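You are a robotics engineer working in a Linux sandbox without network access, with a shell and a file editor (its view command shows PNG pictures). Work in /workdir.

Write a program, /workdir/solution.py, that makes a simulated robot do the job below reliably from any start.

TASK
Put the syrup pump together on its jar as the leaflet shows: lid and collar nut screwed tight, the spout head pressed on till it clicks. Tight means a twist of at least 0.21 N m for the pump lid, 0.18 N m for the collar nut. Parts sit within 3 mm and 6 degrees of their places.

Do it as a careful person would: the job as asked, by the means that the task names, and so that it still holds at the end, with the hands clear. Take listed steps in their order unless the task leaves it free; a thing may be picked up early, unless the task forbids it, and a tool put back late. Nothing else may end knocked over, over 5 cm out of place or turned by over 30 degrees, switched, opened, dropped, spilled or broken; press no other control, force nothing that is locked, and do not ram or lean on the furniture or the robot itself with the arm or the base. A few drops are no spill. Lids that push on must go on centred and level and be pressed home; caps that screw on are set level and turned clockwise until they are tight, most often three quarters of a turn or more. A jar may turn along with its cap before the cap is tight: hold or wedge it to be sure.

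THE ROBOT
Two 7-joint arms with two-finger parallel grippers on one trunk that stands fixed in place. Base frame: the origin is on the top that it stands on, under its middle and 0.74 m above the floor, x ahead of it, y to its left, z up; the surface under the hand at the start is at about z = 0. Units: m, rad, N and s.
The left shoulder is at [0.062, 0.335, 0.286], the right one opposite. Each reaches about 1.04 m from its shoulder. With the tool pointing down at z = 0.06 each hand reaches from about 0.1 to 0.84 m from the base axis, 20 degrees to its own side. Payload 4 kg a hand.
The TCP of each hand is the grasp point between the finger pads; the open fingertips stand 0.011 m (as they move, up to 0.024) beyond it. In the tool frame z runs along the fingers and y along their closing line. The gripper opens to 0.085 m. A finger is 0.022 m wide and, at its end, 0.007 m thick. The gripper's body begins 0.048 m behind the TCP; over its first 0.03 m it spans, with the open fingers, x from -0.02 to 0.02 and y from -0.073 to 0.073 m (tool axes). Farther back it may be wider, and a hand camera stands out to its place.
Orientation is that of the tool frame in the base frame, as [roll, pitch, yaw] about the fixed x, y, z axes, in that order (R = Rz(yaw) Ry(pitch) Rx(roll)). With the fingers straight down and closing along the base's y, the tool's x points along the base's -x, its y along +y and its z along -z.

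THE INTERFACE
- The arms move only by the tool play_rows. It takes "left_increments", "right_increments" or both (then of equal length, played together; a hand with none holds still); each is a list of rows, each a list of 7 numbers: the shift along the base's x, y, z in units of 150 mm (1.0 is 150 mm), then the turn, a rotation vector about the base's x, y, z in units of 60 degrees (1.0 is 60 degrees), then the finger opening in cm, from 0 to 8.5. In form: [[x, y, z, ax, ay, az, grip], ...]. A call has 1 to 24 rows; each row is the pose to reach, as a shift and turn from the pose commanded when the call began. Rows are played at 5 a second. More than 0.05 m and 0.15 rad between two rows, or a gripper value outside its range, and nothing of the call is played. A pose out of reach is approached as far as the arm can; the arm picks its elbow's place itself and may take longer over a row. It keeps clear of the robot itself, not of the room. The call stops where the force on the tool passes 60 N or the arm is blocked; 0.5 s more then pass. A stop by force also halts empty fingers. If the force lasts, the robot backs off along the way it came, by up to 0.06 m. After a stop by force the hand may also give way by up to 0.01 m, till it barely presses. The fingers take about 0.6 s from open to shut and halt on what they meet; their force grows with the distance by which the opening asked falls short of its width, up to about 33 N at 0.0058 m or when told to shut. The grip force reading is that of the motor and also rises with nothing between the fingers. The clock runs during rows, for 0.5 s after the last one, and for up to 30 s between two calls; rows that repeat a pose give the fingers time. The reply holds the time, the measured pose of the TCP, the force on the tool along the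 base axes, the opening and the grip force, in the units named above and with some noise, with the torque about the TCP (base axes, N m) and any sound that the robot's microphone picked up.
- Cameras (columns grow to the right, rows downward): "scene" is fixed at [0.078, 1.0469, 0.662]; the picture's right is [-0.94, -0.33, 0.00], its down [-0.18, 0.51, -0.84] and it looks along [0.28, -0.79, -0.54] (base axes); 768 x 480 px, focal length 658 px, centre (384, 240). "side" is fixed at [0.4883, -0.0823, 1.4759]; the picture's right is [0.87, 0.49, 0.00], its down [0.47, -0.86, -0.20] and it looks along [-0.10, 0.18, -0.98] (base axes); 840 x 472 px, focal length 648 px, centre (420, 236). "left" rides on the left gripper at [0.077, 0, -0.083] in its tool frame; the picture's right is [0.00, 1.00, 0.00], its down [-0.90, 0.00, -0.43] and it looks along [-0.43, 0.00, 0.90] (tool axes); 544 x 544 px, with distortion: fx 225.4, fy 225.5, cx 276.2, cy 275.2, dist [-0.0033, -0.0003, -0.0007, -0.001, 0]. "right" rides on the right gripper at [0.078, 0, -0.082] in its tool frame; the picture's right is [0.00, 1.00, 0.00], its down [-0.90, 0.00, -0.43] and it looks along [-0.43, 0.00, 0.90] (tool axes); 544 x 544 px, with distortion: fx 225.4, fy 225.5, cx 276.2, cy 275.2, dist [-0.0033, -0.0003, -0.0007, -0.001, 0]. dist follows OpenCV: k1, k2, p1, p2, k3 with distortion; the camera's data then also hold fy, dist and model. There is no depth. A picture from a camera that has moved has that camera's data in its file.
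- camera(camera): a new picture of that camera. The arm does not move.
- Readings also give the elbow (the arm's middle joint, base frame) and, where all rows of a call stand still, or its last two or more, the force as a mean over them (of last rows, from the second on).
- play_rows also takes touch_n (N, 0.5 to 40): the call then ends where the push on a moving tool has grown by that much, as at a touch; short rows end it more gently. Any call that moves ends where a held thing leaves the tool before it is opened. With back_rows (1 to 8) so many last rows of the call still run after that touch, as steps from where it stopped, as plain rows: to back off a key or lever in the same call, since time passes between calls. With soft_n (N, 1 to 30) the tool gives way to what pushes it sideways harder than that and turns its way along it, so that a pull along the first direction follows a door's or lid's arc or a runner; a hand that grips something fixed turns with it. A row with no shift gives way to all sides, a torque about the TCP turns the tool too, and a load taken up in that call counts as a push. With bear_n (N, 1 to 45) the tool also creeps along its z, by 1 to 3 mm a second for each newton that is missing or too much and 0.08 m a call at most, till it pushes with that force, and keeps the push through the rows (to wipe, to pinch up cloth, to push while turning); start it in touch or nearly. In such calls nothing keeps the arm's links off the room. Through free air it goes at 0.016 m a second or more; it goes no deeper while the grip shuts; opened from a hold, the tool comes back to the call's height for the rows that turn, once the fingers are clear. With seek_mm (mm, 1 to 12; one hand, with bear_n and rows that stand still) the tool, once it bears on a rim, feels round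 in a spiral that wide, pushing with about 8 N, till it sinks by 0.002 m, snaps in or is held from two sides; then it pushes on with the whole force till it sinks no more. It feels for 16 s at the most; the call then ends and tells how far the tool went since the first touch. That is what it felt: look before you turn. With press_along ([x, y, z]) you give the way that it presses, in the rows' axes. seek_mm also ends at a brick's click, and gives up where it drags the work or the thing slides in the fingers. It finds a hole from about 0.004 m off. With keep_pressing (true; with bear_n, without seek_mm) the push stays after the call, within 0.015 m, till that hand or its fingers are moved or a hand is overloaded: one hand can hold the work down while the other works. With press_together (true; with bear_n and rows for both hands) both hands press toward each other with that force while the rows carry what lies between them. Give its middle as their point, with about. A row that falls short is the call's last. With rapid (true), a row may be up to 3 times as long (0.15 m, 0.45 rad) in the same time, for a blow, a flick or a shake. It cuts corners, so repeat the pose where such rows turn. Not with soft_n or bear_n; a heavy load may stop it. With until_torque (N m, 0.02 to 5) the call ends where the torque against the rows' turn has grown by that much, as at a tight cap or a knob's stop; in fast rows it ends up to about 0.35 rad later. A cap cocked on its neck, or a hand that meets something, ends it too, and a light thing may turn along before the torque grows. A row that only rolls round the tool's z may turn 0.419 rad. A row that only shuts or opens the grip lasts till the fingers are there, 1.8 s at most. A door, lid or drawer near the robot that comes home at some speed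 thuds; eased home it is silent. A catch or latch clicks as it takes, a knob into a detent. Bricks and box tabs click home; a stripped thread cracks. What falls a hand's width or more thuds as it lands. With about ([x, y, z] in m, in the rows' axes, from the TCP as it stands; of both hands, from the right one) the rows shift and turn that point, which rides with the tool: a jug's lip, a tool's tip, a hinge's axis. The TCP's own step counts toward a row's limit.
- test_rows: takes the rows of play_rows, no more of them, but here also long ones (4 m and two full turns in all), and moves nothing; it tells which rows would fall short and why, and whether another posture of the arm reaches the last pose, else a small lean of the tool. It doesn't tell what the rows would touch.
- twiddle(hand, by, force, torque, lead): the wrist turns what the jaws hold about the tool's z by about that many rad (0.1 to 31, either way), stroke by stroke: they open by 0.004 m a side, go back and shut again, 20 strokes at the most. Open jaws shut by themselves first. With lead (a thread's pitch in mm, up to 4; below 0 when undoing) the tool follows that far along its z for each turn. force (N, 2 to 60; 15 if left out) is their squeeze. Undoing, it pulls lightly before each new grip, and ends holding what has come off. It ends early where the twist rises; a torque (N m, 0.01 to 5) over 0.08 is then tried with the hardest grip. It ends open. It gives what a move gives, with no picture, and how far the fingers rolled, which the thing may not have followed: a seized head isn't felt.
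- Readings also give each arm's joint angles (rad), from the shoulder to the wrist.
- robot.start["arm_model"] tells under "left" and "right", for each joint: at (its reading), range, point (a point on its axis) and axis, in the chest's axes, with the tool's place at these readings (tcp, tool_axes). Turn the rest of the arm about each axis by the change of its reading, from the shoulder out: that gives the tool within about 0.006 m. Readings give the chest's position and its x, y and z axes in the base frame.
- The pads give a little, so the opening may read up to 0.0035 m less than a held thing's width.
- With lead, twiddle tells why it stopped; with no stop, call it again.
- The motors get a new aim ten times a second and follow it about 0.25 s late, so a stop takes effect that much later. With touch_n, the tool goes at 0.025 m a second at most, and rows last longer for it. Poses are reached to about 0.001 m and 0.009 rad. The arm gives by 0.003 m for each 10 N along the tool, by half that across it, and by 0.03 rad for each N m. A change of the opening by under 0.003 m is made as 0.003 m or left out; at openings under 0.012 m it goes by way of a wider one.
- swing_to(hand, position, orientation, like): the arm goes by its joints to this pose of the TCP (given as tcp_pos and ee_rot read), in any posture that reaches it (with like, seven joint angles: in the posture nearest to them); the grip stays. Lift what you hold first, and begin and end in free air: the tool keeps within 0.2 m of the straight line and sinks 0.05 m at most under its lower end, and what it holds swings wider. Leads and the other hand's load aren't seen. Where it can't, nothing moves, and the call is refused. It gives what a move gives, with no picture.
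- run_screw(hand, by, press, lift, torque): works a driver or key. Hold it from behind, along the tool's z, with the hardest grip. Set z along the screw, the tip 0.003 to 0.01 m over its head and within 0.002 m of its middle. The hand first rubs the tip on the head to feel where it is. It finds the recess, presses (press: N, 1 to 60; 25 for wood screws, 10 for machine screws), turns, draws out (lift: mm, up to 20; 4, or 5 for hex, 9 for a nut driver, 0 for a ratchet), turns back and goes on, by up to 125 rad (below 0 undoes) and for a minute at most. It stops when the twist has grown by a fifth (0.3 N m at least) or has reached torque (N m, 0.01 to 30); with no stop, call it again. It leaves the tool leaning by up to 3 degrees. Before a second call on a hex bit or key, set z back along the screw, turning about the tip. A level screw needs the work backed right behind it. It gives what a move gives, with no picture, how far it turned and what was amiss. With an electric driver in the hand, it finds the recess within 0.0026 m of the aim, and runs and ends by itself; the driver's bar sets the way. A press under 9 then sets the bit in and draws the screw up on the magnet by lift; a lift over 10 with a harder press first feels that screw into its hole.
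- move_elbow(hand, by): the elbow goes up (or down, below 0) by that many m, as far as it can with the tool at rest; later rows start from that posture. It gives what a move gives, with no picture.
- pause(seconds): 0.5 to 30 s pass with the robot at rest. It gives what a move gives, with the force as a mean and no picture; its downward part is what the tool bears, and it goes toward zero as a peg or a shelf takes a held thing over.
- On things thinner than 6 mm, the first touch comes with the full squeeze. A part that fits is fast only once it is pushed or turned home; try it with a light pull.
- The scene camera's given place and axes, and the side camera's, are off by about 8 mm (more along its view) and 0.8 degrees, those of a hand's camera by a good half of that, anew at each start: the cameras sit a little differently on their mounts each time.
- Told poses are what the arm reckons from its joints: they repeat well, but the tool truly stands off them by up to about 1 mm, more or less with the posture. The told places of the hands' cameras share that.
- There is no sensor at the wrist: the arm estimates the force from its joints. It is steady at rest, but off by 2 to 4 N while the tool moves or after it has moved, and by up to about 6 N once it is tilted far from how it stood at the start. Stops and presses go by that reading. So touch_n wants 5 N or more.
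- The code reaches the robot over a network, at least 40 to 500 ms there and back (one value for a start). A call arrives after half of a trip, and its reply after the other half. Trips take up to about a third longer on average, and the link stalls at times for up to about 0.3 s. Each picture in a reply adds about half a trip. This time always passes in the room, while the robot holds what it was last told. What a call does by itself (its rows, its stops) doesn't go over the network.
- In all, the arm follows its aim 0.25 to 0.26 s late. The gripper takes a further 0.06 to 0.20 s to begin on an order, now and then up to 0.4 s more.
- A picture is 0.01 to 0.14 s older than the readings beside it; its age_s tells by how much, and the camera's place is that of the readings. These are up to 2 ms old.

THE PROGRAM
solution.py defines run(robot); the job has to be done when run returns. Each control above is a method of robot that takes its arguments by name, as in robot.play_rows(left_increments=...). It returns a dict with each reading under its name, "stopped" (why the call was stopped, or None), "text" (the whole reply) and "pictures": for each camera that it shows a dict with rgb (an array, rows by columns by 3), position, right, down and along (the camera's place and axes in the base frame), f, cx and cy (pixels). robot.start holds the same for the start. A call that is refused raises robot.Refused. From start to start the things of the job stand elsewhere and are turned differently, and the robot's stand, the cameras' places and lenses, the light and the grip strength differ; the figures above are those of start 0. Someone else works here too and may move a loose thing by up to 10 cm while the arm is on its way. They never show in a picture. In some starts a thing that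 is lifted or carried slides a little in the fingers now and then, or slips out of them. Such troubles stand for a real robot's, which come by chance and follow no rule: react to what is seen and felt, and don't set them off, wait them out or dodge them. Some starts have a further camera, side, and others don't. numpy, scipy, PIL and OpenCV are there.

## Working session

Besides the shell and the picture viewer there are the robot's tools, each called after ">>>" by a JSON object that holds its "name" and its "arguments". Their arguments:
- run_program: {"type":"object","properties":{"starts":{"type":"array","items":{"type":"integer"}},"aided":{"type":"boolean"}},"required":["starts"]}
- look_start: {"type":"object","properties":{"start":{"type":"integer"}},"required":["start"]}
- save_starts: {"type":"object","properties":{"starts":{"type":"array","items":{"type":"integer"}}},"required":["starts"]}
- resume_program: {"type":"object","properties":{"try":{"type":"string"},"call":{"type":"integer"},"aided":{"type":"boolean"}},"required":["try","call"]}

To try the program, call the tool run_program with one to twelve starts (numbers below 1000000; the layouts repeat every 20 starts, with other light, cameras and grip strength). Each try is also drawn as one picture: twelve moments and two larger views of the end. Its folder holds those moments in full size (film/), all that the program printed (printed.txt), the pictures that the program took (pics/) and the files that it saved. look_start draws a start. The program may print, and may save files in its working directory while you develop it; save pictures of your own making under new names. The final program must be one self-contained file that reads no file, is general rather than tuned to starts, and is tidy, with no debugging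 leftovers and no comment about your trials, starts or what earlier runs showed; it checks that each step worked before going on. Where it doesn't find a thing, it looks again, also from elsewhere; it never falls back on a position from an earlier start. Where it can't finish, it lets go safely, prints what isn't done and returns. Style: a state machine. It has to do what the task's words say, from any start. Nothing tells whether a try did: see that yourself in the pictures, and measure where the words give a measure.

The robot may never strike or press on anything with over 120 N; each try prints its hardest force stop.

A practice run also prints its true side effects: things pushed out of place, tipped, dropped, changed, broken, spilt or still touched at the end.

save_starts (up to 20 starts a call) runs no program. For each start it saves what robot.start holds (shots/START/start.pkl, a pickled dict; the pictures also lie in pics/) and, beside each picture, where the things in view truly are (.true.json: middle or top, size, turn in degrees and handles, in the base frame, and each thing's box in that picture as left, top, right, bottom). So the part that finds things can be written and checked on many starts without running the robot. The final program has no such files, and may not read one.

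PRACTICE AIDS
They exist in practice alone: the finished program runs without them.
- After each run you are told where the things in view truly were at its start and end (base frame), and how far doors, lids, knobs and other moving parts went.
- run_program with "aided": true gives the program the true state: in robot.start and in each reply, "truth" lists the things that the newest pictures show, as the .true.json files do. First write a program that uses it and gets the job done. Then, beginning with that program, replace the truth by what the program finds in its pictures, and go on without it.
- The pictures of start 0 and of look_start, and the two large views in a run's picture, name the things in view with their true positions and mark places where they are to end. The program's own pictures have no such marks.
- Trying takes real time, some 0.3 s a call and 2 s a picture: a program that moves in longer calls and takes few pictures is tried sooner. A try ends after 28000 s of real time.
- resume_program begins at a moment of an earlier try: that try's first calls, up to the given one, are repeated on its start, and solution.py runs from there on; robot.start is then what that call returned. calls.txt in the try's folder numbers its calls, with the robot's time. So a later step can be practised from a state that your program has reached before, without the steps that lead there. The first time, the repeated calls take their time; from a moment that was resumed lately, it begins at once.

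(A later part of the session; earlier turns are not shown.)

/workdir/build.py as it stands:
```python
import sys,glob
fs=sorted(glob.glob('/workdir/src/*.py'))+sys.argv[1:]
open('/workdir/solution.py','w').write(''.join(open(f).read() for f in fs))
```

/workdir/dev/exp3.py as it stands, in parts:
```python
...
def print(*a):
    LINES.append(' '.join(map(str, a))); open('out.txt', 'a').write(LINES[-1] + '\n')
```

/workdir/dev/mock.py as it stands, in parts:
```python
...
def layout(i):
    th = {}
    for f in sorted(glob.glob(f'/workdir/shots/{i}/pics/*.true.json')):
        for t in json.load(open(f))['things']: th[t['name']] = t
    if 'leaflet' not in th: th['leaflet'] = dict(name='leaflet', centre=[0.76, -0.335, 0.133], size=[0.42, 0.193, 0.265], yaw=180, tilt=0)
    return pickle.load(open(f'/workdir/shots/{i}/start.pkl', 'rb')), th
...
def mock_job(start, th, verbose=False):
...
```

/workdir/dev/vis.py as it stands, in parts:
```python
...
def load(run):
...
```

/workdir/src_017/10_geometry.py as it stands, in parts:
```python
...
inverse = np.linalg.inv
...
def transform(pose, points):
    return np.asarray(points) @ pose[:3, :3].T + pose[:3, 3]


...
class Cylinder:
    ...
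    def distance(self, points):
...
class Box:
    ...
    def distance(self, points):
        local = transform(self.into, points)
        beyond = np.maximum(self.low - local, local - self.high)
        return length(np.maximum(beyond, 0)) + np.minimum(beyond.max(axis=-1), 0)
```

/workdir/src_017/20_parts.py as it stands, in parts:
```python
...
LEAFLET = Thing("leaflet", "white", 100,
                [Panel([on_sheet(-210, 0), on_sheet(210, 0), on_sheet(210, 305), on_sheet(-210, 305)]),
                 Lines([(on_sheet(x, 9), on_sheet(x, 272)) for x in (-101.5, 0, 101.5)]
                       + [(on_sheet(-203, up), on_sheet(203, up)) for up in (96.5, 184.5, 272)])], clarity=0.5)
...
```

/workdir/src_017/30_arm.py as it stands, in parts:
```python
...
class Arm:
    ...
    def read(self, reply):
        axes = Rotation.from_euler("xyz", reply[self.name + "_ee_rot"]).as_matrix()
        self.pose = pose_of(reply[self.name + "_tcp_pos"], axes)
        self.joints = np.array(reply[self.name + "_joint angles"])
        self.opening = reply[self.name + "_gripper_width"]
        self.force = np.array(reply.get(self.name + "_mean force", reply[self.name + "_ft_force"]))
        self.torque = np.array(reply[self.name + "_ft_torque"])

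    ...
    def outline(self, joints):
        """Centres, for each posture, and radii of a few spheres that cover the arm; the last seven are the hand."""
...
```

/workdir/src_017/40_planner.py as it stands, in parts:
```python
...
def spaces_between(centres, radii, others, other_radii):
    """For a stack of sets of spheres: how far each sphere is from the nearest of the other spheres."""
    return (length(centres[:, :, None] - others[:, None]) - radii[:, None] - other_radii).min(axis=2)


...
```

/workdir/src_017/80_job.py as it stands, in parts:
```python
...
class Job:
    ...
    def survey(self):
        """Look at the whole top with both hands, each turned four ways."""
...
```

```bash
cd /workdir && cat dev/mock.py | head -150
```

```text
"""Kinematic stand-in for the robot and its eyes (no physics) to test planning and the state machine offline."""
import pickle, json, glob
def layout(i):
    th = {}
    for f in sorted(glob.glob(f'/workdir/shots/{i}/pics/*.true.json')):
        for t in json.load(open(f))['things']: th[t['name']] = t
    if 'leaflet' not in th: th['leaflet'] = dict(name='leaflet', centre=[0.76, -0.335, 0.133], size=[0.42, 0.193, 0.265], yaw=180, tilt=0)
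    return pickle.load(open(f'/workdir/shots/{i}/start.pkl', 'rb')), th
def layout_of_run(run):
    L = pickle.load(open(f'/workdir/runs/{run}/log.pkl', 'rb')); th = {}
    for e in L:
        if e['tag'] == '' or e['tag'].startswith('survey'): th.update({t['name']: t for t in e['reply'].get('truth', [])})
        else: break
    return L[0]['reply'], th
class Mock:
    class Refused(Exception): pass
    def __init__(s, start, th):
        s.start = start; s.arms = {n: Arm(n, s.start) for n in ('left', 'right')}
        s.world = World(list(s.arms.values()))
        for n, t in th.items():
            if n not in PARTS: continue
            T = truth_pose(t)
            if n == 'pump barrel' and T[2, 2] < 0: T = T @ shift(z=0.139) @ turn(x=np.pi)
            if abs(T[2, 2]) > 0.999 and T[2, 3] < 0.003: T[2, 3] = 0
            s.world.poses[PARTS[n]] = T
        s.world.top = np.array([(-0.15, -0.55), (0.8, 0.6)])
        L = s.world.poses[LEAFLET]; back = L[:3, 1]
        if abs(back[0]) > abs(back[1]): s.world.top[1, 0] = max(0.72, transform(L, LEAFLET.corners)[:, 0].max() + 0.03)
        else: s.world.top = np.array([(-0.15, min(-0.45, transform(L, LEAFLET.corners)[:, 1].min() - 0.03)), (1.05, 0.45)])
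        s.world.place_wall()
        s.q = {n: a.joints for n, a in s.arms.items()}; s.T = {n: a.pose for n, a in s.arms.items()}; s.w = {n: 0.085 for n in s.arms}
        s.clock = 0; s.swings = 0; s.elbows = 0; s.held = None; s.turned = Counter(); s.worst = (1, ''); s.worst_arm = (1, ''); s.tag = ''; s.calls = 0; s.carry = []; s.loaded_swings = 0
    def reply(s, text='', stopped=None):
        s.calls += 1
        r = dict(stopped=stopped, text=text or 'clock: 0', clock=round(s.clock, 1), pictures={})
        for n in s.arms:
            r.update({n + '_tcp_pos': s.T[n][:3, 3].round(4).tolist(), n + '_ee_rot': Rotation.from_matrix(s.T[n][:3, :3]).as_euler('xyz').round(4).tolist(), n + '_joint angles': s.q[n].round(3).tolist(),
                      n + '_gripper_width': s.w[n], n + '_ft_force': [0, 0, 0], n + '_ft_torque': [0, 0, 0], n + '_grip_force': 0})
        return r
    def watch(s, n):
        a = s.arms[n]; o = [m for m in s.arms if m != n][0]; sp = hand_spheres(s.w[n]); skip = [s.held[1]] if s.held else []
        d = (s.world.distance(transform(s.T[n], sp[:, :3]), skip) - sp[:, 3]).min()
        s.worst = min(s.worst, (round(float(d), 4), s.tag))
        c, r = a.outline(s.q[n][None]); d = min((s.world.distance(c[0, 2:-7]) - r[2:-7]).min(), spaces_between(c[:, 2:], r[2:], *s.arms[o].outline(s.q[o][None])).min())
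        s.worst_arm = min(s.worst_arm, (round(float(d), 4), s.tag))
    def fingers(s, n, w):
        W = s.world
        if w == 0 and not s.held:
            part = s.job.plan.part; s.held = (n, part, inverse(s.T[n]) @ W.poses[part]); s.w[n] = s.job.plan.hold.width - 0.002
            if not (part in W.stacked and s.job.plan.target is None): W.stacked.pop(part, None)
        elif w > 0:
            if s.held and s.held[0] == n:
                part = s.held[1]; T = W.poses[part]; J = W.poses[JAR]
                if length(T[:2, 3] - J[:2, 3]) < 0.004:
                    z = part.seat if part is SPOUT else part.landing - (part.landing - part.seat) * min(1, s.turned[part] / (part.thread + 1e-9))
                    W.stack(part, shift(z=z) @ turn(z=yaw_of(T) - yaw_of(J)))
                else:
                    rests = part.rests
                    rest = rests[0] if part is LID and T[2, 2] > 0.3 else max(rests, key=lambda r: r[2, 2] * T[2, 2] + np.sqrt(abs((1 - r[2, 2] ** 2) * (1 - T[2, 2] ** 2))) if part is not SPOUT else r[2, :3] @ T[2, :3])
                    if abs(rest[2, 2] - T[2, 2]) > 0.02: W.poses[part] = part.resting(turn(z=yaw_of(T @ inverse(rest))) @ rest, transform(T, part.centre) * (1, 1, 0))
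                s.held = None
            s.w[n] = w
    def play_rows(s, **kw):
        text = ''; stopped = None
        for n, a in s.arms.items():
            rows = kw.get(n + '_increments')
            if rows is None: continue
            T0 = s.T[n]; m = len(rows); assert 1 <= m <= 24
            for r in np.array(rows):
                T = moved(T0, r[:3] * 0.15, r[3:6] * np.pi / 3); d, w = gap(s.T[n], T)
                roll = length(d) < 0.002 and length(np.cross(w, T[:3, 2])) < 0.01
                if length(d) > 0.05 or length(w) > (0.419 if roll else 0.15): raise s.Refused(f'row too long {length(d)} {length(w)}')
                q, ok = a.solve(s.q[n][None], T[None], 6)
                if a.slack(q)[0] < -0.2 or length(gap(a.forward(q)[0][0], T)[0]) > 0.002 or (q[0] < a.low).any() or (q[0] > a.high).any(): text = 'out of reach'; break
                if s.held and s.held[0] == n:
                    part = s.held[1]; P = T @ s.held[2]
                    if 'until_torque' in kw:
                        s.turned[part] += -w[2]
                        if s.turned[part] > part.thread: s.turned[part] += w[2]; stopped = 'the torque grew by the amount asked'; break
                    elif 'touch_n' in kw:
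                        on = length(P[:2, 3] - s.world.poses[JAR][:2, 3]) < 0.004
                        low = P[2, 3] - part.landing if on else transform(P, part.corners)[:, 2].min()
                        if low < -0.0005:
                            T = shift(z=-low) @ T; stopped = 'touch'; P = T @ s.held[2]
                    if part not in s.world.stacked: s.world.poses[part] = P
                if s.held and s.held[0] == n and s.tag.startswith(('align', 'set_down')): s.carry.append(transform(T @ s.held[2], s.held[1].corners)[:, 2].min())
                s.q[n], s.T[n] = q[0], T; s.fingers(n, r[6] / 100); s.watch(n)
                if stopped: break
            if kw.get('bear_n', 0) > 30: text = 'heard: snap'
        s.clock += 0.2 * m + 0.8
        return s.reply(text, stopped)
    def swing_to(s, hand, position, orientation, like):
        s.clock += 3 + 3 * np.abs(s.q[hand] - like).max(); s.q[hand] = np.array(like); s.swings += 1; s.loaded_swings += bool(s.held)
        s.T[hand] = pose_of(position, Rotation.from_euler('xyz', orientation).as_matrix()); return s.reply()
    def move_elbow(s, hand, by):
        q, g = s.arms[hand].postures(s.T[hand][None]); s.q[hand] = min(q[g], key=lambda v: np.abs(v - s.q[hand])[4:].max()); s.clock += 3; s.elbows += 1; return s.reply()
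    def camera(s, camera): r = s.reply(); r['pictures'] = {camera: s.start['pictures'][camera]}; return r
    def pause(s, **kw): return s.reply()
class Dummy: pass
def mock_job(start, th, verbose=False):
    m = Mock(start, th); job = Job(m); m.job = job; E = job.eyes; W = job.world
    E.mounts = dict(E.told)
    def look(arm):
        job.rig.picture(arm); v = Dummy(); v.free = None; v.block = lambda *a: None; v.tool = arm.pose; v.eye = transform(arm.pose, E.told[arm][:3, 3]); return v
    E.look = look; E.shoot = look; E.develop = lambda arm, shots: shots
    E.refind = lambda thing, views, *a, **k: (1.0, m.world.poses[thing].copy())
    def update(views, keep=False):
        W.top = m.world.top
        for t, T in m.world.poses.items():
            if t not in W.stacked and not (m.held and m.held[1] is t): W.put(t, T.copy())
        W.place_wall()
    E.update = update; E.is_there = lambda *a: True; E.lies_otherwise = lambda *a: False
    E.find_on_pump = lambda part, height, views: (1.0, inverse(W.poses[JAR]) @ m.world.poses[part]) if part in m.world.stacked else (0, np.eye(4))
    G = globals(); G['fit_held'] = lambda part, view, inside: m.held[2]
    G['label_bearing'] = lambda views, jar: yaw_of(m.world.poses[JAR]) - np.pi / 2 if len(views) > 1 else None
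    G['bore_contrast'] = lambda view, jar: 0 if SPRING in m.world.stacked else 1.5 * (BALL in m.world.stacked)
    m.trace = []
    def wrapped(name, f):
        def g():
            m.tag = f'{name} {job.part.name}'; t0 = time.process_time()
            try: return f()
            finally:
                p = job.plan; m.trace.append((name, time.process_time() - t0))
                if verbose: print(f'{m.clock:6.0f} cpu {time.process_time() - t0:4.1f} {m.tag:28}', f'{p.arm.name} {p.part.name} cost {p.cost:.2f} tilt {180 - lean_of(p.hold.pose) / DEGREE:.0f} to lean {-1 if p.target is None else lean_of(p.target) / DEGREE:.0f} w {p.hold.width:.4f} final {p.final}' if p and name == 'choose' else '')
        g.__name__ = name; return g
    for name in Job.STATES: setattr(job, name, wrapped(name, getattr(job, name)))
    return m, job
Job.STATES = 'survey search read_label choose approach grip lift set_down align insert press release screw check check_bore recover finish'.split()
```

```bash
cd /workdir && export OMP_NUM_THREADS=1 && cat > dev/t_first.py <<'E'
exec(open('/workdir/dev/vis.py').read()); exec(open('/workdir/dev/mock.py').read())
for a in sys.argv[1:]:
    m,job=mock_job(*layout(int(a))); worst={}
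    w0=m.watch
    def watch(n):
        w0(n); arm=m.arms[n]; c,r=arm.outline(m.q[n][None]); c=c[0]; W=m.world
        def note(k,d):
            i=np.argmin(d); worst[k]=min(worst.get(k,(9,)),(round(float(d[i]),3),n,int(i),c[i].round(2).tolist()))
        for j,p in enumerate(W.posts): d=p.distance(c)-r; d[:2]=9; note(f'post{j}',d)
        for nm,l in W.walls: note('wall',l-c@nm-r)
        L=inverse(W.poses[LEAFLET]); note('leaf',np.min([s.distance(transform(L,c)) for s in LEAFLET.solids],axis=0)-r)
        o=[k for k in m.arms if k!=n][0]; d=spaces_between(c[None],r,*m.arms[o].outline(m.q[o][None]))[0]; note('other',d)
    m.watch=watch
    job.survey()
    print(a,{k:v for k,v in worst.items() if v[0]<0.04}, m.world.walls)
E
python3 dev/t_first.py $(seq 0 19)
```

```text
0 {} [(array([1., 0., 0.]), np.float64(0.7251564001281657))]
1 {'wall': (-0.033, 'right', 5, [0.24, -0.4, 0.66])} [(array([-0., -1., -0.]), np.float64(0.44117649708551243))]
2 {'wall': (-0.019, 'right', 5, [0.27, -0.39, 0.64])} [(array([-0., -1., -0.]), np.float64(0.44))]
3 {'wall': (0.017, 'right', 5, [0.16, -0.35, 0.69])} [(array([-0., -1., -0.]), np.float64(0.44))]
4 {} [(array([1., 0., 0.]), np.float64(0.71))]
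5 {} [(array([1., 0., 0.]), np.float64(0.71))]
6 {} [(array([1., 0., 0.]), np.float64(0.7200112283259464))]
7 {} [(array([1., 0., 0.]), np.float64(0.7145000000000001))]
8 {} [(array([1., 0., 0.]), np.float64(0.7171564001281657))]
9 {} [(array([1., 0., 0.]), np.float64(0.7425877064191919))]
10 {} [(array([1., 0., 0.]), np.float64(0.71))]
11 {} [(array([1., 0., 0.]), np.float64(0.71))]
12 {'wall': (0.008, 'right', 5, [0.12, -0.36, 0.7])} [(array([-0., -1., -0.]), np.float64(0.44))]
13 {'wall': (-0.007, 'right', 5, [0.17, -0.38, 0.69])} [(array([-0., -1., -0.]), np.float64(0.44))]
14 {} [(array([1., 0., 0.]), np.float64(0.7197944760341042))]
15 {} [(array([1., 0., 0.]), np.float64(0.71))]
16 {} [(array([1., 0., 0.]), np.float64(0.7310112283259464))]
17 {} [(array([1., 0., 0.]), np.float64(0.71))]
18 {} [(array([1., 0., 0.]), np.float64(0.7312916300725775))]
19 {} [(array([1., 0., 0.]), np.float64(0.71))]
```

```bash
cd /workdir && python3 - <<'E'
import pickle
for i in (1,2,3,12,13):
    s=pickle.load(open(f'shots/{i}/start.pkl','rb')); print(i,s['right_elbow'],s['right_tcp_pos'],s['left_elbow'])
E
cat runs/017_start121/printed.txt runs/017_start113/printed.txt | head -20
```

```text
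1 [0.2259, -0.4262, 0.6601] [0.4823, -0.2511, 0.2936] [0.165, 0.3209, 0.6929]
2 [0.266, -0.4121, 0.644] [0.4993, -0.2151, 0.2597] [0.169, 0.3369, 0.6921]
3 [0.189, -0.353, 0.686] [0.4318, -0.1583, 0.3277] [0.1571, 0.3379, 0.6951]
12 [0.164, -0.368, 0.6919] [0.4179, -0.192, 0.3241] [0.2079, 0.3459, 0.6789]
13 [0.1869, -0.3929, 0.682] [0.4634, -0.2845, 0.2693] [0.1689, 0.3418, 0.6921]
align: a move ended early: stopped in row 12 (left hand): the held thing left the tool; the commanded pose is now the measured one
the pump is put together
the pump is put together
```

```bash
cd /workdir && python3 build.py && rm -rf src_018 && cp -r src src_018 && awk 'length>120' solution.py | wc -l && python3 -m pyflakes solution.py 2>/dev/null; python3 -c "import ast;ast.parse(open('solution.py').read())"
```

```text
0
```

>>> {"name": "run_program", "arguments": {"starts": [124,125,126,127,128,129,130,131,140,141,142,143]}}

```text
start 124: the program ran to its end; ended at 659 s after 340 calls; force stops 0; side effects: none; picture: runs/018_start124/film.png
truly, at the start (base frame, m): syrup jar middle [0.174, -0.012, 0.058], turned 79.0 degrees; pump barrel middle [0.293, -0.306, 0.014], turned -89.0 degrees; valve ball middle [0.215, -0.289, 0.007], turned 9.0 degrees; pump spring middle [0.252, -0.205, 0.023], turned -66.0 degrees; pump plunger middle [0.349, -0.206, 0.054], turned -93.0 degrees; guide bush middle [0.523, -0.121, 0.013], turned 121.0 degrees; portion ring middle [0.17, -0.171, 0.008], turned -82.0 degrees; pump lid middle [0.162, 0.194, 0.022], turned 85.0 degrees; collar nut middle [0.236, 0.385, 0.014], turned -131.0 degrees; spout head middle [0.413, 0.063, 0.013], turned -138.0 degrees; drain rack middle [0.351, -0.181, 0.027], turned -93.0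 degrees; leaflet middle [0.461, 0.402, 0.133], turned -79.0 degrees
truly, at the end (base frame, m): syrup jar middle [0.174, -0.013, 0.058], turned 79.0 degrees; pump barrel middle [0.174, -0.014, 0.088], turned -140.0 degrees; pump spring middle [0.173, -0.014, 0.109], turned -68.0 degrees; pump plunger middle [0.174, -0.014, 0.177], turned -91.0 degrees; guide bush middle [0.174, -0.014, 0.162], turned -150.0 degrees; portion ring middle [0.174, -0.014, 0.182], turned -138.0 degrees; pump lid middle [0.174, -0.013, 0.127], turned -56.0 degrees; collar nut middle [0.174, -0.013, 0.15], turned -133.0 degrees; spout head middle [0.179, 0.018, 0.223], turned 81.0 degrees
the pump is put together

start 125: the program ran to its end; ended at 518 s after 314 calls; force stops 0; side effects: none; picture: runs/018_start125/film.png
truly, at the start (base frame, m): syrup jar middle [0.195, 0.096, 0.058], turned -156.0 degrees; pump barrel middle [0.511, -0.142, 0.014], turned 105.0 degrees; valve ball middle [0.289, 0.229, 0.007], turned -61.0 degrees; pump spring middle [0.407, 0.169, 0.023], turned -105.0 degrees; pump plunger middle [0.449, -0.008, 0.054], turned -93.0 degrees; guide bush middle [0.277, -0.033, 0.013], turned -28.0 degrees; portion ring middle [0.28, -0.107, 0.008], turned -22.0 degrees; pump lid middle [0.302, 0.368, 0.022], turned 88.0 degrees; collar nut middle [0.219, 0.25, 0.014], turned -27.0 degrees; spout head middle [0.131, 0.532, 0.013], turned 34.0 degrees; drain rack middle [0.45, 0.016, 0.027], turned -93.0 degrees; leaflet middle [0.565, 0.4, 0.133], turned -92.0 degrees
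truly, at the end (base frame, m): syrup jar middle [0.195, 0.096, 0.058], turned -156.0 degrees; pump barrel middle [0.195, 0.096, 0.088], turned 154.0 degrees; pump spring middle [0.194, 0.097, 0.109], turned -115.0 degrees; pump plunger middle [0.195, 0.096, 0.177], turned -77.0 degrees; guide bush middle [0.195, 0.096, 0.162], turned -60.0 degrees; portion ring middle [0.195, 0.096, 0.182], turned -52.0 degrees; pump lid middle [0.195, 0.096, 0.127], turned -123.0 degrees; collar nut middle [0.195, 0.096, 0.15], turned -22.0 degrees; spout head middle [0.165, 0.083, 0.224], turned -156.0 degrees
the pump is put together

start 126: the program ran to its end; ended at 785 s after 354 calls; force stops 0; side effects: none; picture: runs/018_start126/film.png
truly, at the start (base frame, m): syrup jar middle [0.373, 0.082, 0.058], turned -80.0 degrees; pump barrel middle [0.434, -0.133, 0.016], turned -27.0 degrees; valve ball middle [0.431, -0.383, 0.007], turned 87.0 degrees; pump spring middle [0.489, -0.291, 0.023], turned 59.0 degrees; pump plunger middle [0.371, -0.211, 0.054], turned -91.0 degrees; guide bush middle [0.218, -0.306, 0.013], turned -83.0 degrees; portion ring middle [0.442, -0.273, 0.008], turned -125.0 degrees; pump lid middle [0.374, 0.303, 0.022], turned -87.0 degrees; collar nut middle [0.192, 0.177, 0.014], turned 124.0 degrees; spout head middle [0.194, 0.043, 0.013], turned -132.0 degrees; drain rack middle [0.372, -0.186, 0.027], turned -91.0 degrees; leaflet middle [0.629, 0.252, 0.133], turned -94.0 degrees
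truly, at the end (base frame, m): syrup jar middle [0.372, 0.081, 0.058], turned -81.0 degrees; pump barrel middle [0.371, 0.08, 0.088], turned -27.0 degrees; pump spring middle [0.372, 0.08, 0.109], turned 133.0 degrees; pump plunger middle [0.372, 0.08, 0.177], turned -74.0 degrees; guide bush middle [0.372, 0.08, 0.162], turned -118.0 degrees; portion ring middle [0.372, 0.08, 0.182], turned -125.0 degrees; pump lid middle [0.372, 0.081, 0.127], turned 102.0 degrees; collar nut middle [0.372, 0.081, 0.15], turned -169.0 degrees; spout head middle [0.376, 0.048, 0.224], turned -82.0 degrees
approach: the collar nut is not where it was
the pump is put together

start 127: the program ran to its end; ended at 584 s after 304 calls; force stops 0; side effects: none; picture: runs/018_start127/film.png
truly, at the start (base frame, m): syrup jar middle [0.257, 0.205, 0.058], turned -45.0 degrees; pump barrel middle [0.329, -0.202, 0.014], turned 163.0 degrees; valve ball middle [0.228, -0.136, 0.007], turned 91.0 degrees; pump spring middle [0.403, 0.017, 0.023], turned 124.0 degrees; pump plunger middle [0.424, -0.162, 0.054], turned -107.0 degrees; guide bush middle [0.318, -0.147, 0.013], turned -120.0 degrees; portion ring middle [0.174, 0.062, 0.008], turned -142.0 degrees; pump lid middle [0.266, 0.427, 0.022], turned 49.0 degrees; collar nut middle [0.562, 0.111, 0.014], turned 9.0 degrees; spout head middle [0.428, 0.178, 0.013], turned -110.0 degrees; leaflet middle [0.638, 0.409, 0.133], turned -90.0 degrees; drain rack middle [0.432, -0.138, 0.027], turned -107.0 degrees
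truly, at the end (base frame, m): syrup jar middle [0.257, 0.204, 0.058], turned -45.0 degrees; pump barrel middle [0.257, 0.205, 0.088], turned 131.0 degrees; valve ball middle [0.257, 0.205, 0.091], turned 149.0 degrees; pump spring middle [0.258, 0.205, 0.109], turned 110.0 degrees; pump plunger middle [0.257, 0.205, 0.177], turned -134.0 degrees; guide bush middle [0.257, 0.205, 0.162], turned -134.0 degrees; portion ring middle [0.258, 0.205, 0.182], turned -156.0 degrees; pump lid middle [0.257, 0.204, 0.127], turned -159.0 degrees; collar nut middle [0.257, 0.204, 0.15], turned -45.0 degrees; spout head middle [0.28, 0.181, 0.224], turned -47.0 degrees
the pump is put together

start 128: the program ran to its end; ended at 554 s after 318 calls; force stops 0; side effects: none; picture: runs/018_start128/film.png
truly, at the start (base frame, m): syrup jar middle [0.274, 0.041, 0.058], turned -86.0 degrees; pump barrel middle [0.331, -0.34, 0.014], turned -36.0 degrees; valve ball middle [0.188, -0.103, 0.007], turned -76.0 degrees; pump spring middle [0.561, -0.142, 0.023], turned -16.0 degrees; pump plunger middle [0.329, -0.186, 0.054], turned -88.0 degrees; guide bush middle [0.415, -0.23, 0.013], turned -130.0 degrees; portion ring middle [0.269, -0.288, 0.008], turned 75.0 degrees; pump lid middle [0.332, 0.223, 0.022], turned 6.0 degrees; collar nut middle [0.156, 0.282, 0.014], turned -1.0 degrees; spout head middle [0.503, -0.036, 0.013], turned -59.0 degrees; leaflet middle [0.637, 0.293, 0.133], turned -89.0 degrees; drain rack middle [0.328, -0.161, 0.027], turned -88.0 degrees
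truly, at the end (base frame, m): syrup jar middle [0.274, 0.041, 0.058], turned -86.0 degrees; pump barrel middle [0.274, 0.041, 0.088], turned -144.0 degrees; valve ball middle [0.274, 0.041, 0.091], turned -31.0 degrees; pump spring middle [0.274, 0.041, 0.109], turned -8.0 degrees; pump plunger middle [0.274, 0.042, 0.177], turned -90.0 degrees; guide bush middle [0.274, 0.041, 0.162], turned -131.0 degrees; portion ring middle [0.274, 0.041, 0.182], turned 61.0 degrees; pump lid middle [0.274, 0.041, 0.127], turned -180.0 degrees; collar nut middle [0.274, 0.041, 0.15], turned 36.0 degrees; spout head middle [0.276, 0.01, 0.225], turned -86.0 degrees
the pump is put together

start 129: the program ran to its end; ended at 541 s after 317 calls; force stops 0; side effects: none; picture: runs/018_start129/film.png
truly, at the start (base frame, m): syrup jar middle [0.384, 0.086, 0.058], turned -90.0 degrees; pump barrel middle [0.251, 0.051, 0.014], turned 161.0 degrees; valve ball middle [0.437, -0.016, 0.007], turned 36.0 degrees; pump spring middle [0.281, -0.167, 0.023], turned 126.0 degrees; pump plunger middle [0.428, -0.225, 0.054], turned -78.0 degrees; guide bush middle [0.327, -0.065, 0.013], turned 158.0 degrees; portion ring middle [0.273, -0.229, 0.008], turned 0.0 degrees; pump lid middle [0.411, 0.307, 0.022], turned -22.0 degrees; collar nut middle [0.219, -0.077, 0.014], turned -111.0 degrees; spout head middle [0.251, 0.246, 0.013], turned 159.0 degrees; drain rack middle [0.423, -0.2, 0.027], turned -78.0 degrees; leaflet middle [0.648, 0.344, 0.133], turned -85.0 degrees
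truly, at the end (base frame, m): syrup jar middle [0.384, 0.086, 0.058], turned -90.0 degrees; pump barrel middle [0.385, 0.086, 0.088], turned -175.0 degrees; valve ball middle [0.385, 0.086, 0.091], turned -167.0 degrees; pump spring middle [0.385, 0.086, 0.109], turned 82.0 degrees; pump plunger middle [0.385, 0.086, 0.177], turned -14.0 degrees; guide bush middle [0.385, 0.086, 0.162], turned 128.0 degrees; portion ring middle [0.385, 0.086, 0.182], turned -45.0 degrees; pump lid middle [0.384, 0.086, 0.127], turned 123.0 degrees; collar nut middle [0.384, 0.086, 0.15], turned -175.0 degrees; spout head middle [0.385, 0.054, 0.224], turned -89.0 degrees; drain rack middle [0.423, -0.2, 0.027], turned -78.0 degrees
the pump is put together

start 130: the program ran to its end; ended at 1105 s after 552 calls; force stops 0; side effects: none; picture: runs/018_start130/film.png
truly, at the start (base frame, m): syrup jar middle [0.352, 0.223, 0.058], turned 91.0 degrees; pump barrel middle [0.146, -0.002, 0.014], turned -89.0 degrees; valve ball middle [0.343, -0.238, 0.007], turned 65.0 degrees; pump spring middle [0.18, 0.115, 0.023], turned -78.0 degrees; pump plunger middle [0.309, -0.031, 0.054], turned -105.0 degrees; guide bush middle [0.539, 0.086, 0.013], turned 104.0 degrees; portion ring middle [0.27, -0.157, 0.008], turned -136.0 degrees; pump lid middle [0.347, 0.384, 0.022], turned 83.0 degrees; collar nut middle [0.194, 0.225, 0.014], turned 11.0 degrees; spout head middle [0.152, 0.451, 0.013], turned -132.0 degrees; leaflet middle [0.541, 0.367, 0.133], turned -90.0 degrees; drain rack middle [0.315, -0.007, 0.027], turned -105.0 degrees
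truly, at the end (base frame, m): syrup jar middle [0.369, 0.223, 0.058], turned 71.0 degrees; pump barrel middle [0.37, 0.222, 0.088], turned -35.0 degrees; valve ball middle [0.37, 0.222, 0.091], turned 158.0 degrees; pump spring middle [0.369, 0.222, 0.109], turned -57.0 degrees; pump plunger middle [0.37, 0.222, 0.177], turned -114.0 degrees; guide bush middle [0.37, 0.223, 0.162], turned 148.0 degrees; portion ring middle [0.37, 0.222, 0.182], turned -46.0 degrees; pump lid middle [0.369, 0.223, 0.127], turned 10.0 degrees; collar nut middle [0.369, 0.223, 0.15], turned -20.0 degrees; spout head middle [0.38, 0.253, 0.224], turned 72.0 degrees; leaflet middle [0.541, 0.367, 0.133], turned -90.0 degrees
screw: the pump lid does not get tight
align: a move ended early: stopped in row 7 (left hand): the held thing left the tool; the commanded pose is now the measured one
set_down: a move ended early: stopped in row 2 (right hand): the held thing left the tool; the commanded pose is now the measured one
the pump is put together

start 131: the program ran to its end; ended at 749 s after 372 calls; force stops 0; side effects: none; picture: runs/018_start131/film.png
truly, at the start (base frame, m): syrup jar middle [0.34, 0.076, 0.058], turned -95.0 degrees; pump barrel middle [0.397, -0.227, 0.016], turned 49.0 degrees; valve ball middle [0.246, -0.231, 0.007], turned -121.0 degrees; pump spring middle [0.439, -0.031, 0.023], turned -173.0 degrees; pump plunger middle [0.463, -0.24, 0.054], turned -109.0 degrees; guide bush middle [0.176, -0.007, 0.013], turned 178.0 degrees; portion ring middle [0.333, -0.111, 0.008], turned 120.0 degrees; pump lid middle [0.36, 0.278, 0.022], turned -81.0 degrees; collar nut middle [0.192, 0.116, 0.014], turned 48.0 degrees; spout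 head middle [0.177, 0.433, 0.013], turned 117.0 degrees; drain rack middle [0.472, -0.217, 0.027], turned -109.0 degrees; leaflet middle [0.591, 0.422, 0.133], turned -95.0 degrees
truly, at the end (base frame, m): syrup jar middle [0.341, 0.076, 0.058], turned -95.0 degrees; pump barrel middle [0.341, 0.076, 0.088], turned -123.0 degrees; pump spring middle [0.34, 0.076, 0.109], turned 158.0 degrees; pump plunger middle [0.513, -0.5, 0.008], turned -29.0 degrees; guide bush middle [0.176, -0.007, 0.013], turned 178.0 degrees; portion ring middle [0.333, -0.111, 0.008], turned 120.0 degrees; pump lid middle [0.341, 0.076, 0.127], turned 123.0 degrees; collar nut middle [0.192, 0.116, 0.014], turned 48.0 degrees; spout head middle [0.177, 0.433, 0.013], turned 117.0 degrees; leaflet middle [0.591, 0.422, 0.133], turned -95.0 degrees
approach: the pump lid is not where it was
align: a move ended early: stopped in row 4 (right hand): the held thing left the tool; the commanded pose is now the measured one
approach: the pump plunger is not where it was
choose: no hand can take the pump plunger as it lies
not done: pump plunger, guide bush, collar nut, portion ring, spout head

start 140: the program ran to its end; ended at 614 s after 343 calls; force stops 0; side effects: none; picture: runs/018_start140/film.png
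truly, at the start (base frame, m): syrup jar middle [0.421, 0.135, 0.058], turned -1.0 degrees; pump barrel middle [0.252, -0.164, 0.022], turned 13.0 degrees; valve ball middle [0.213, 0.24, 0.007], turned -9.0 degrees; pump spring middle [0.541, -0.06, 0.023], turned -37.0 degrees; pump plunger middle [0.301, -0.089, 0.054], turned -106.0 degrees; guide bush middle [0.357, 0.237, 0.013], turned 88.0 degrees; portion ring middle [0.303, 0.306, 0.008], turned -176.0 degrees; pump lid middle [0.447, 0.49, 0.022], turned -153.0 degrees; collar nut middle [0.232, 0.319, 0.014], turned -176.0 degrees; spout head middle [0.176, 0.153, 0.013], turned -60.0 degrees; leaflet middle [0.645, 0.49, 0.133], turned -91.0 degrees; drain rack middle [0.308, -0.065, 0.027], turned -106.0 degrees
truly, at the end (base frame, m): syrup jar middle [0.421, 0.137, 0.058], turned -3.0 degrees; pump barrel middle [0.422, 0.137, 0.088], turned -127.0 degrees; valve ball middle [0.422, 0.137, 0.091], turned 0.0 degrees; pump spring middle [0.423, 0.137, 0.109], turned 16.0 degrees; pump plunger middle [0.422, 0.137, 0.177], turned -46.0 degrees; guide bush middle [0.422, 0.137, 0.162], turned 102.0 degrees; portion ring middle [0.422, 0.136, 0.182], turned -146.0 degrees; pump lid middle [0.421, 0.137, 0.127], turned -62.0 degrees; collar nut middle [0.421, 0.137, 0.15], turned -151.0 degrees; spout head middle [0.454, 0.135, 0.224], turned -4.0 degrees
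the pump is put together

start 141: the program ran to its end; ended at 630 s after 346 calls; force stops 0; side effects: none; picture: runs/018_start141/film.png
truly, at the start (base frame, m): syrup jar middle [0.413, 0.131, 0.058], turned -116.0 degrees; pump barrel middle [0.251, -0.233, 0.016], turned 153.0 degrees; valve ball middle [0.172, 0.053, 0.007], turned 145.0 degrees; pump spring middle [0.269, 0.054, 0.023], turned -42.0 degrees; pump plunger middle [0.255, -0.145, 0.054], turned 155.0 degrees; guide bush middle [0.116, -0.2, 0.013], turned -56.0 degrees; portion ring middle [0.296, 0.003, 0.008], turned -2.0 degrees; pump lid middle [0.619, 0.045, 0.022], turned -53.0 degrees; collar nut middle [0.681, -0.132, 0.014], turned 79.0 degrees; spout head middle [0.799, 0.02, 0.013], turned 101.0 degrees; drain rack middle [0.277, -0.156, 0.027], turned 155.0 degrees; leaflet middle [0.665, -0.336, 0.133], turned 172.0 degrees
truly, at the end (base frame, m): syrup jar middle [0.414, 0.13, 0.058], turned -116.0 degrees; pump barrel middle [0.414, 0.13, 0.088], turned -161.0 degrees; valve ball middle [0.414, 0.13, 0.091], turned -76.0 degrees; pump spring middle [0.413, 0.131, 0.109], turned -44.0 degrees; pump plunger middle [0.413, 0.13, 0.177], turned 94.0 degrees; guide bush middle [0.413, 0.13, 0.162], turned -177.0 degrees; portion ring middle [0.413, 0.13, 0.182], turned -6.0 degrees; pump lid middle [0.414, 0.13, 0.127], turned 108.0 degrees; collar nut middle [0.414, 0.13, 0.15], turned 137.0 degrees; spout head middle [0.4, 0.101, 0.224], turned -115.0 degrees
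the pump is put together

start 142: the program ran to its end; ended at 576 s after 332 calls; force stops 0; side effects: none; picture: runs/018_start142/film.png
truly, at the start (base frame, m): syrup jar middle [0.484, 0.009, 0.058], turned -173.0 degrees; pump barrel middle [0.374, -0.157, 0.014], turned 127.0 degrees; valve ball middle [0.589, -0.192, 0.007], turned -43.0 degrees; pump spring middle [0.42, -0.2, 0.023], turned 19.0 degrees; pump plunger middle [0.216, -0.148, 0.054], turned -172.0 degrees; guide bush middle [0.081, 0.048, 0.013], turned 157.0 degrees; portion ring middle [0.308, -0.01, 0.008], turned 70.0 degrees; pump lid middle [0.725, -0.113, 0.022], turned -83.0 degrees; collar nut middle [0.593, 0.133, 0.014], turned -168.0 degrees; spout head middle [0.756, 0.004, 0.013], turned 1.0 degrees; leaflet middle [0.761, -0.334, 0.133], turned -176.0 degrees; drain rack middle [0.241, -0.144, 0.027], turned -172.0 degrees
truly, at the end (base frame, m): syrup jar middle [0.484, 0.009, 0.058], turned -172.0 degrees; pump barrel middle [0.484, 0.008, 0.088], turned 126.0 degrees; valve ball middle [0.484, 0.008, 0.092], turned 9.0 degrees; pump spring middle [0.485, 0.009, 0.109], turned 69.0 degrees; pump plunger middle [0.484, 0.009, 0.177], turned -128.0 degrees; guide bush middle [0.485, 0.008, 0.162], turned -164.0 degrees; portion ring middle [0.484, 0.008, 0.182], turned 103.0 degrees; pump lid middle [0.484, 0.009, 0.127], turned 136.0 degrees; collar nut middle [0.484, 0.009, 0.15], turned 157.0 degrees; spout head middle [0.452, 0.004, 0.223], turned -172.0 degrees
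the pump is put together

start 143: the program ran to its end; ended at 491 s after 206 calls; force stops 0; side effects: none; picture: runs/018_start143/film.png
truly, at the start (base frame, m): syrup jar middle [0.49, -0.107, 0.058], turned 8.0 degrees; pump barrel middle [0.174, -0.17, 0.014], turned -80.0 degrees; pump spring middle [0.48, 0.006, 0.023], turned -69.0 degrees; pump plunger middle [0.171, -0.016, 0.054], turned 160.0 degrees; guide bush middle [0.472, 0.126, 0.013], turned 81.0 degrees; portion ring middle [0.33, 0.127, 0.008], turned 128.0 degrees; pump lid middle [0.7, -0.103, 0.022], turned 31.0 degrees; collar nut middle [0.589, 0.195, 0.014], turned 30.0 degrees; spout head middle [0.83, -0.029, 0.013], turned -75.0 degrees; drain rack middle [0.195, -0.024, 0.027], turned 160.0 degrees; leaflet middle [0.796, -0.325, 0.133], turned 177.0 degrees
truly, at the end (base frame, m): 
align: a move ended early: stopped in row 21 (right hand): the arm was blocked (upper arm on something outside); the commanded pose is now the measured one
recover: a move ended early: stopped in row 2 (right hand): the arm was blocked (upper arm on something outside); the commanded pose is now the measured one
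recover: a move ended early: stopped (right hand): the arm was blocked (upper arm on something outside); the commanded pose is now the measured one
recover: a move ended early: stopped (right hand): the arm was blocked (upper arm on something outside); the commanded pose is now the measured one
approach: the pump lid is not where it was
choose: no hand can take the pump lid as it lies
approach: the pump lid is not where it was
choose: no hand can take the pump lid as it lies
approach: the pump lid is not where it was
not done: pump lid, pump barrel, valve ball, pump spring, pump plunger, guide bush, collar nut, portion ring, spout head
```

```bash
cd /workdir && ls runs/018_start143 runs/018_start143/film | head -40; sed -n 1,70p runs/018_start143/calls.txt | cut -c1-260; cat dev/plain_pics.py
```

```text
runs/018_start143:
calls.txt
film
film.png
pics
printed.txt
solution.py

runs/018_start143/film:
00_0s.png
01_21s.png
02_60s.png
03_86s.png
04_107s.png
05_129s.png
06_173s.png
07_207s.png
08_255s.png
09_344s.png
10_429s.png
11_491s.png
1 1.5 s play_rows
2 2.3 s play_rows
3 2.4 s camera
4 5.6 s play_rows
5 6.4 s play_rows
6 6.5 s camera
7 9.7 s play_rows
8 10.5 s play_rows
9 10.6 s camera
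10 14.0 s play_rows
11 14.8 s play_rows
12 14.9 s camera
13 16.9 s play_rows
14 17.6 s play_rows
15 17.7 s camera
16 20.9 s play_rows
17 21.7 s play_rows
18 21.8 s camera
19 25.0 s play_rows
20 25.8 s play_rows
21 25.9 s camera
22 29.1 s play_rows
23 29.9 s play_rows
24 30.0 s camera
25 54.6 s play_rows
26 59.1 s play_rows
27 59.9 s play_rows
28 60.0 s camera
29 61.9 s play_rows
30 62.7 s play_rows
31 62.8 s camera
32 64.0 s play_rows
33 65.8 s play_rows
34 67.9 s play_rows
35 68.9 s play_rows
36 75.0 s play_rows
37 77.8 s play_rows
38 80.5 s play_rows
39 81.9 s swing_to
40 84.3 s play_rows
41 85.9 s swing_to
42 91.3 s play_rows
43 93.3 s play_rows
44 94.2 s play_rows
45 95.5 s play_rows
46 96.7 s play_rows
47 98.6 s play_rows
48 106.6 s swing_to
49 107.4 s play_rows
50 108.2 s play_rows
51 108.2 s camera
52 111.5 s play_rows
53 112.2 s play_rows
54 112.3 s camera
55 115.5 s play_rows
56 116.3 s play_rows
57 116.4 s camera
58 119.7 s play_rows
59 120.5 s play_rows
60 120.5 s camera
61 124.2 s play_rows
62 128.9 s play_rows
63 129.7 s play_rows
64 129.8 s camera
65 135.4 s play_rows
66 138.0 s play_rows
67 138.8 s play_rows
68 138.9 s camera
69 142.2 s play_rows
70 143.0 s play_rows
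import glob,cv2,numpy as np,sys,json
def plain(run):
    calls=[int(l.split()[0]) for l in open(f'/workdir/runs/{run}/calls.txt') if l.strip().endswith('camera')]
    fs=[f for f in sorted(glob.glob(f'/workdir/runs/{run}/pics/*.png')) if '/000_' not in f]
    assert len(calls)==len(fs),(len(calls),len(fs)); return dict(zip(calls,fs))
if __name__=='__main__':
    P=plain(sys.argv[1]); ims=[]; size=int(sys.argv[4]) if len(sys.argv)>4 else 380; c=int(sys.argv[3])
    for n in map(int,sys.argv[2].split(',')):
        im=cv2.resize(cv2.imread(P[n]),(size,size),interpolation=cv2.INTER_AREA)
        cv2.putText(im,f'{n} '+P[n].split('_')[-1][:-4],(5,18),0,0.6,(0,255,255),2); ims.append(im)
    ims+=[ims[0]*0]*(-len(ims)%c)
    cv2.imwrite('/workdir/view/s.png',np.vstack([np.hstack(ims[i:i+c]) for i in range(0,len(ims),c)]))
```

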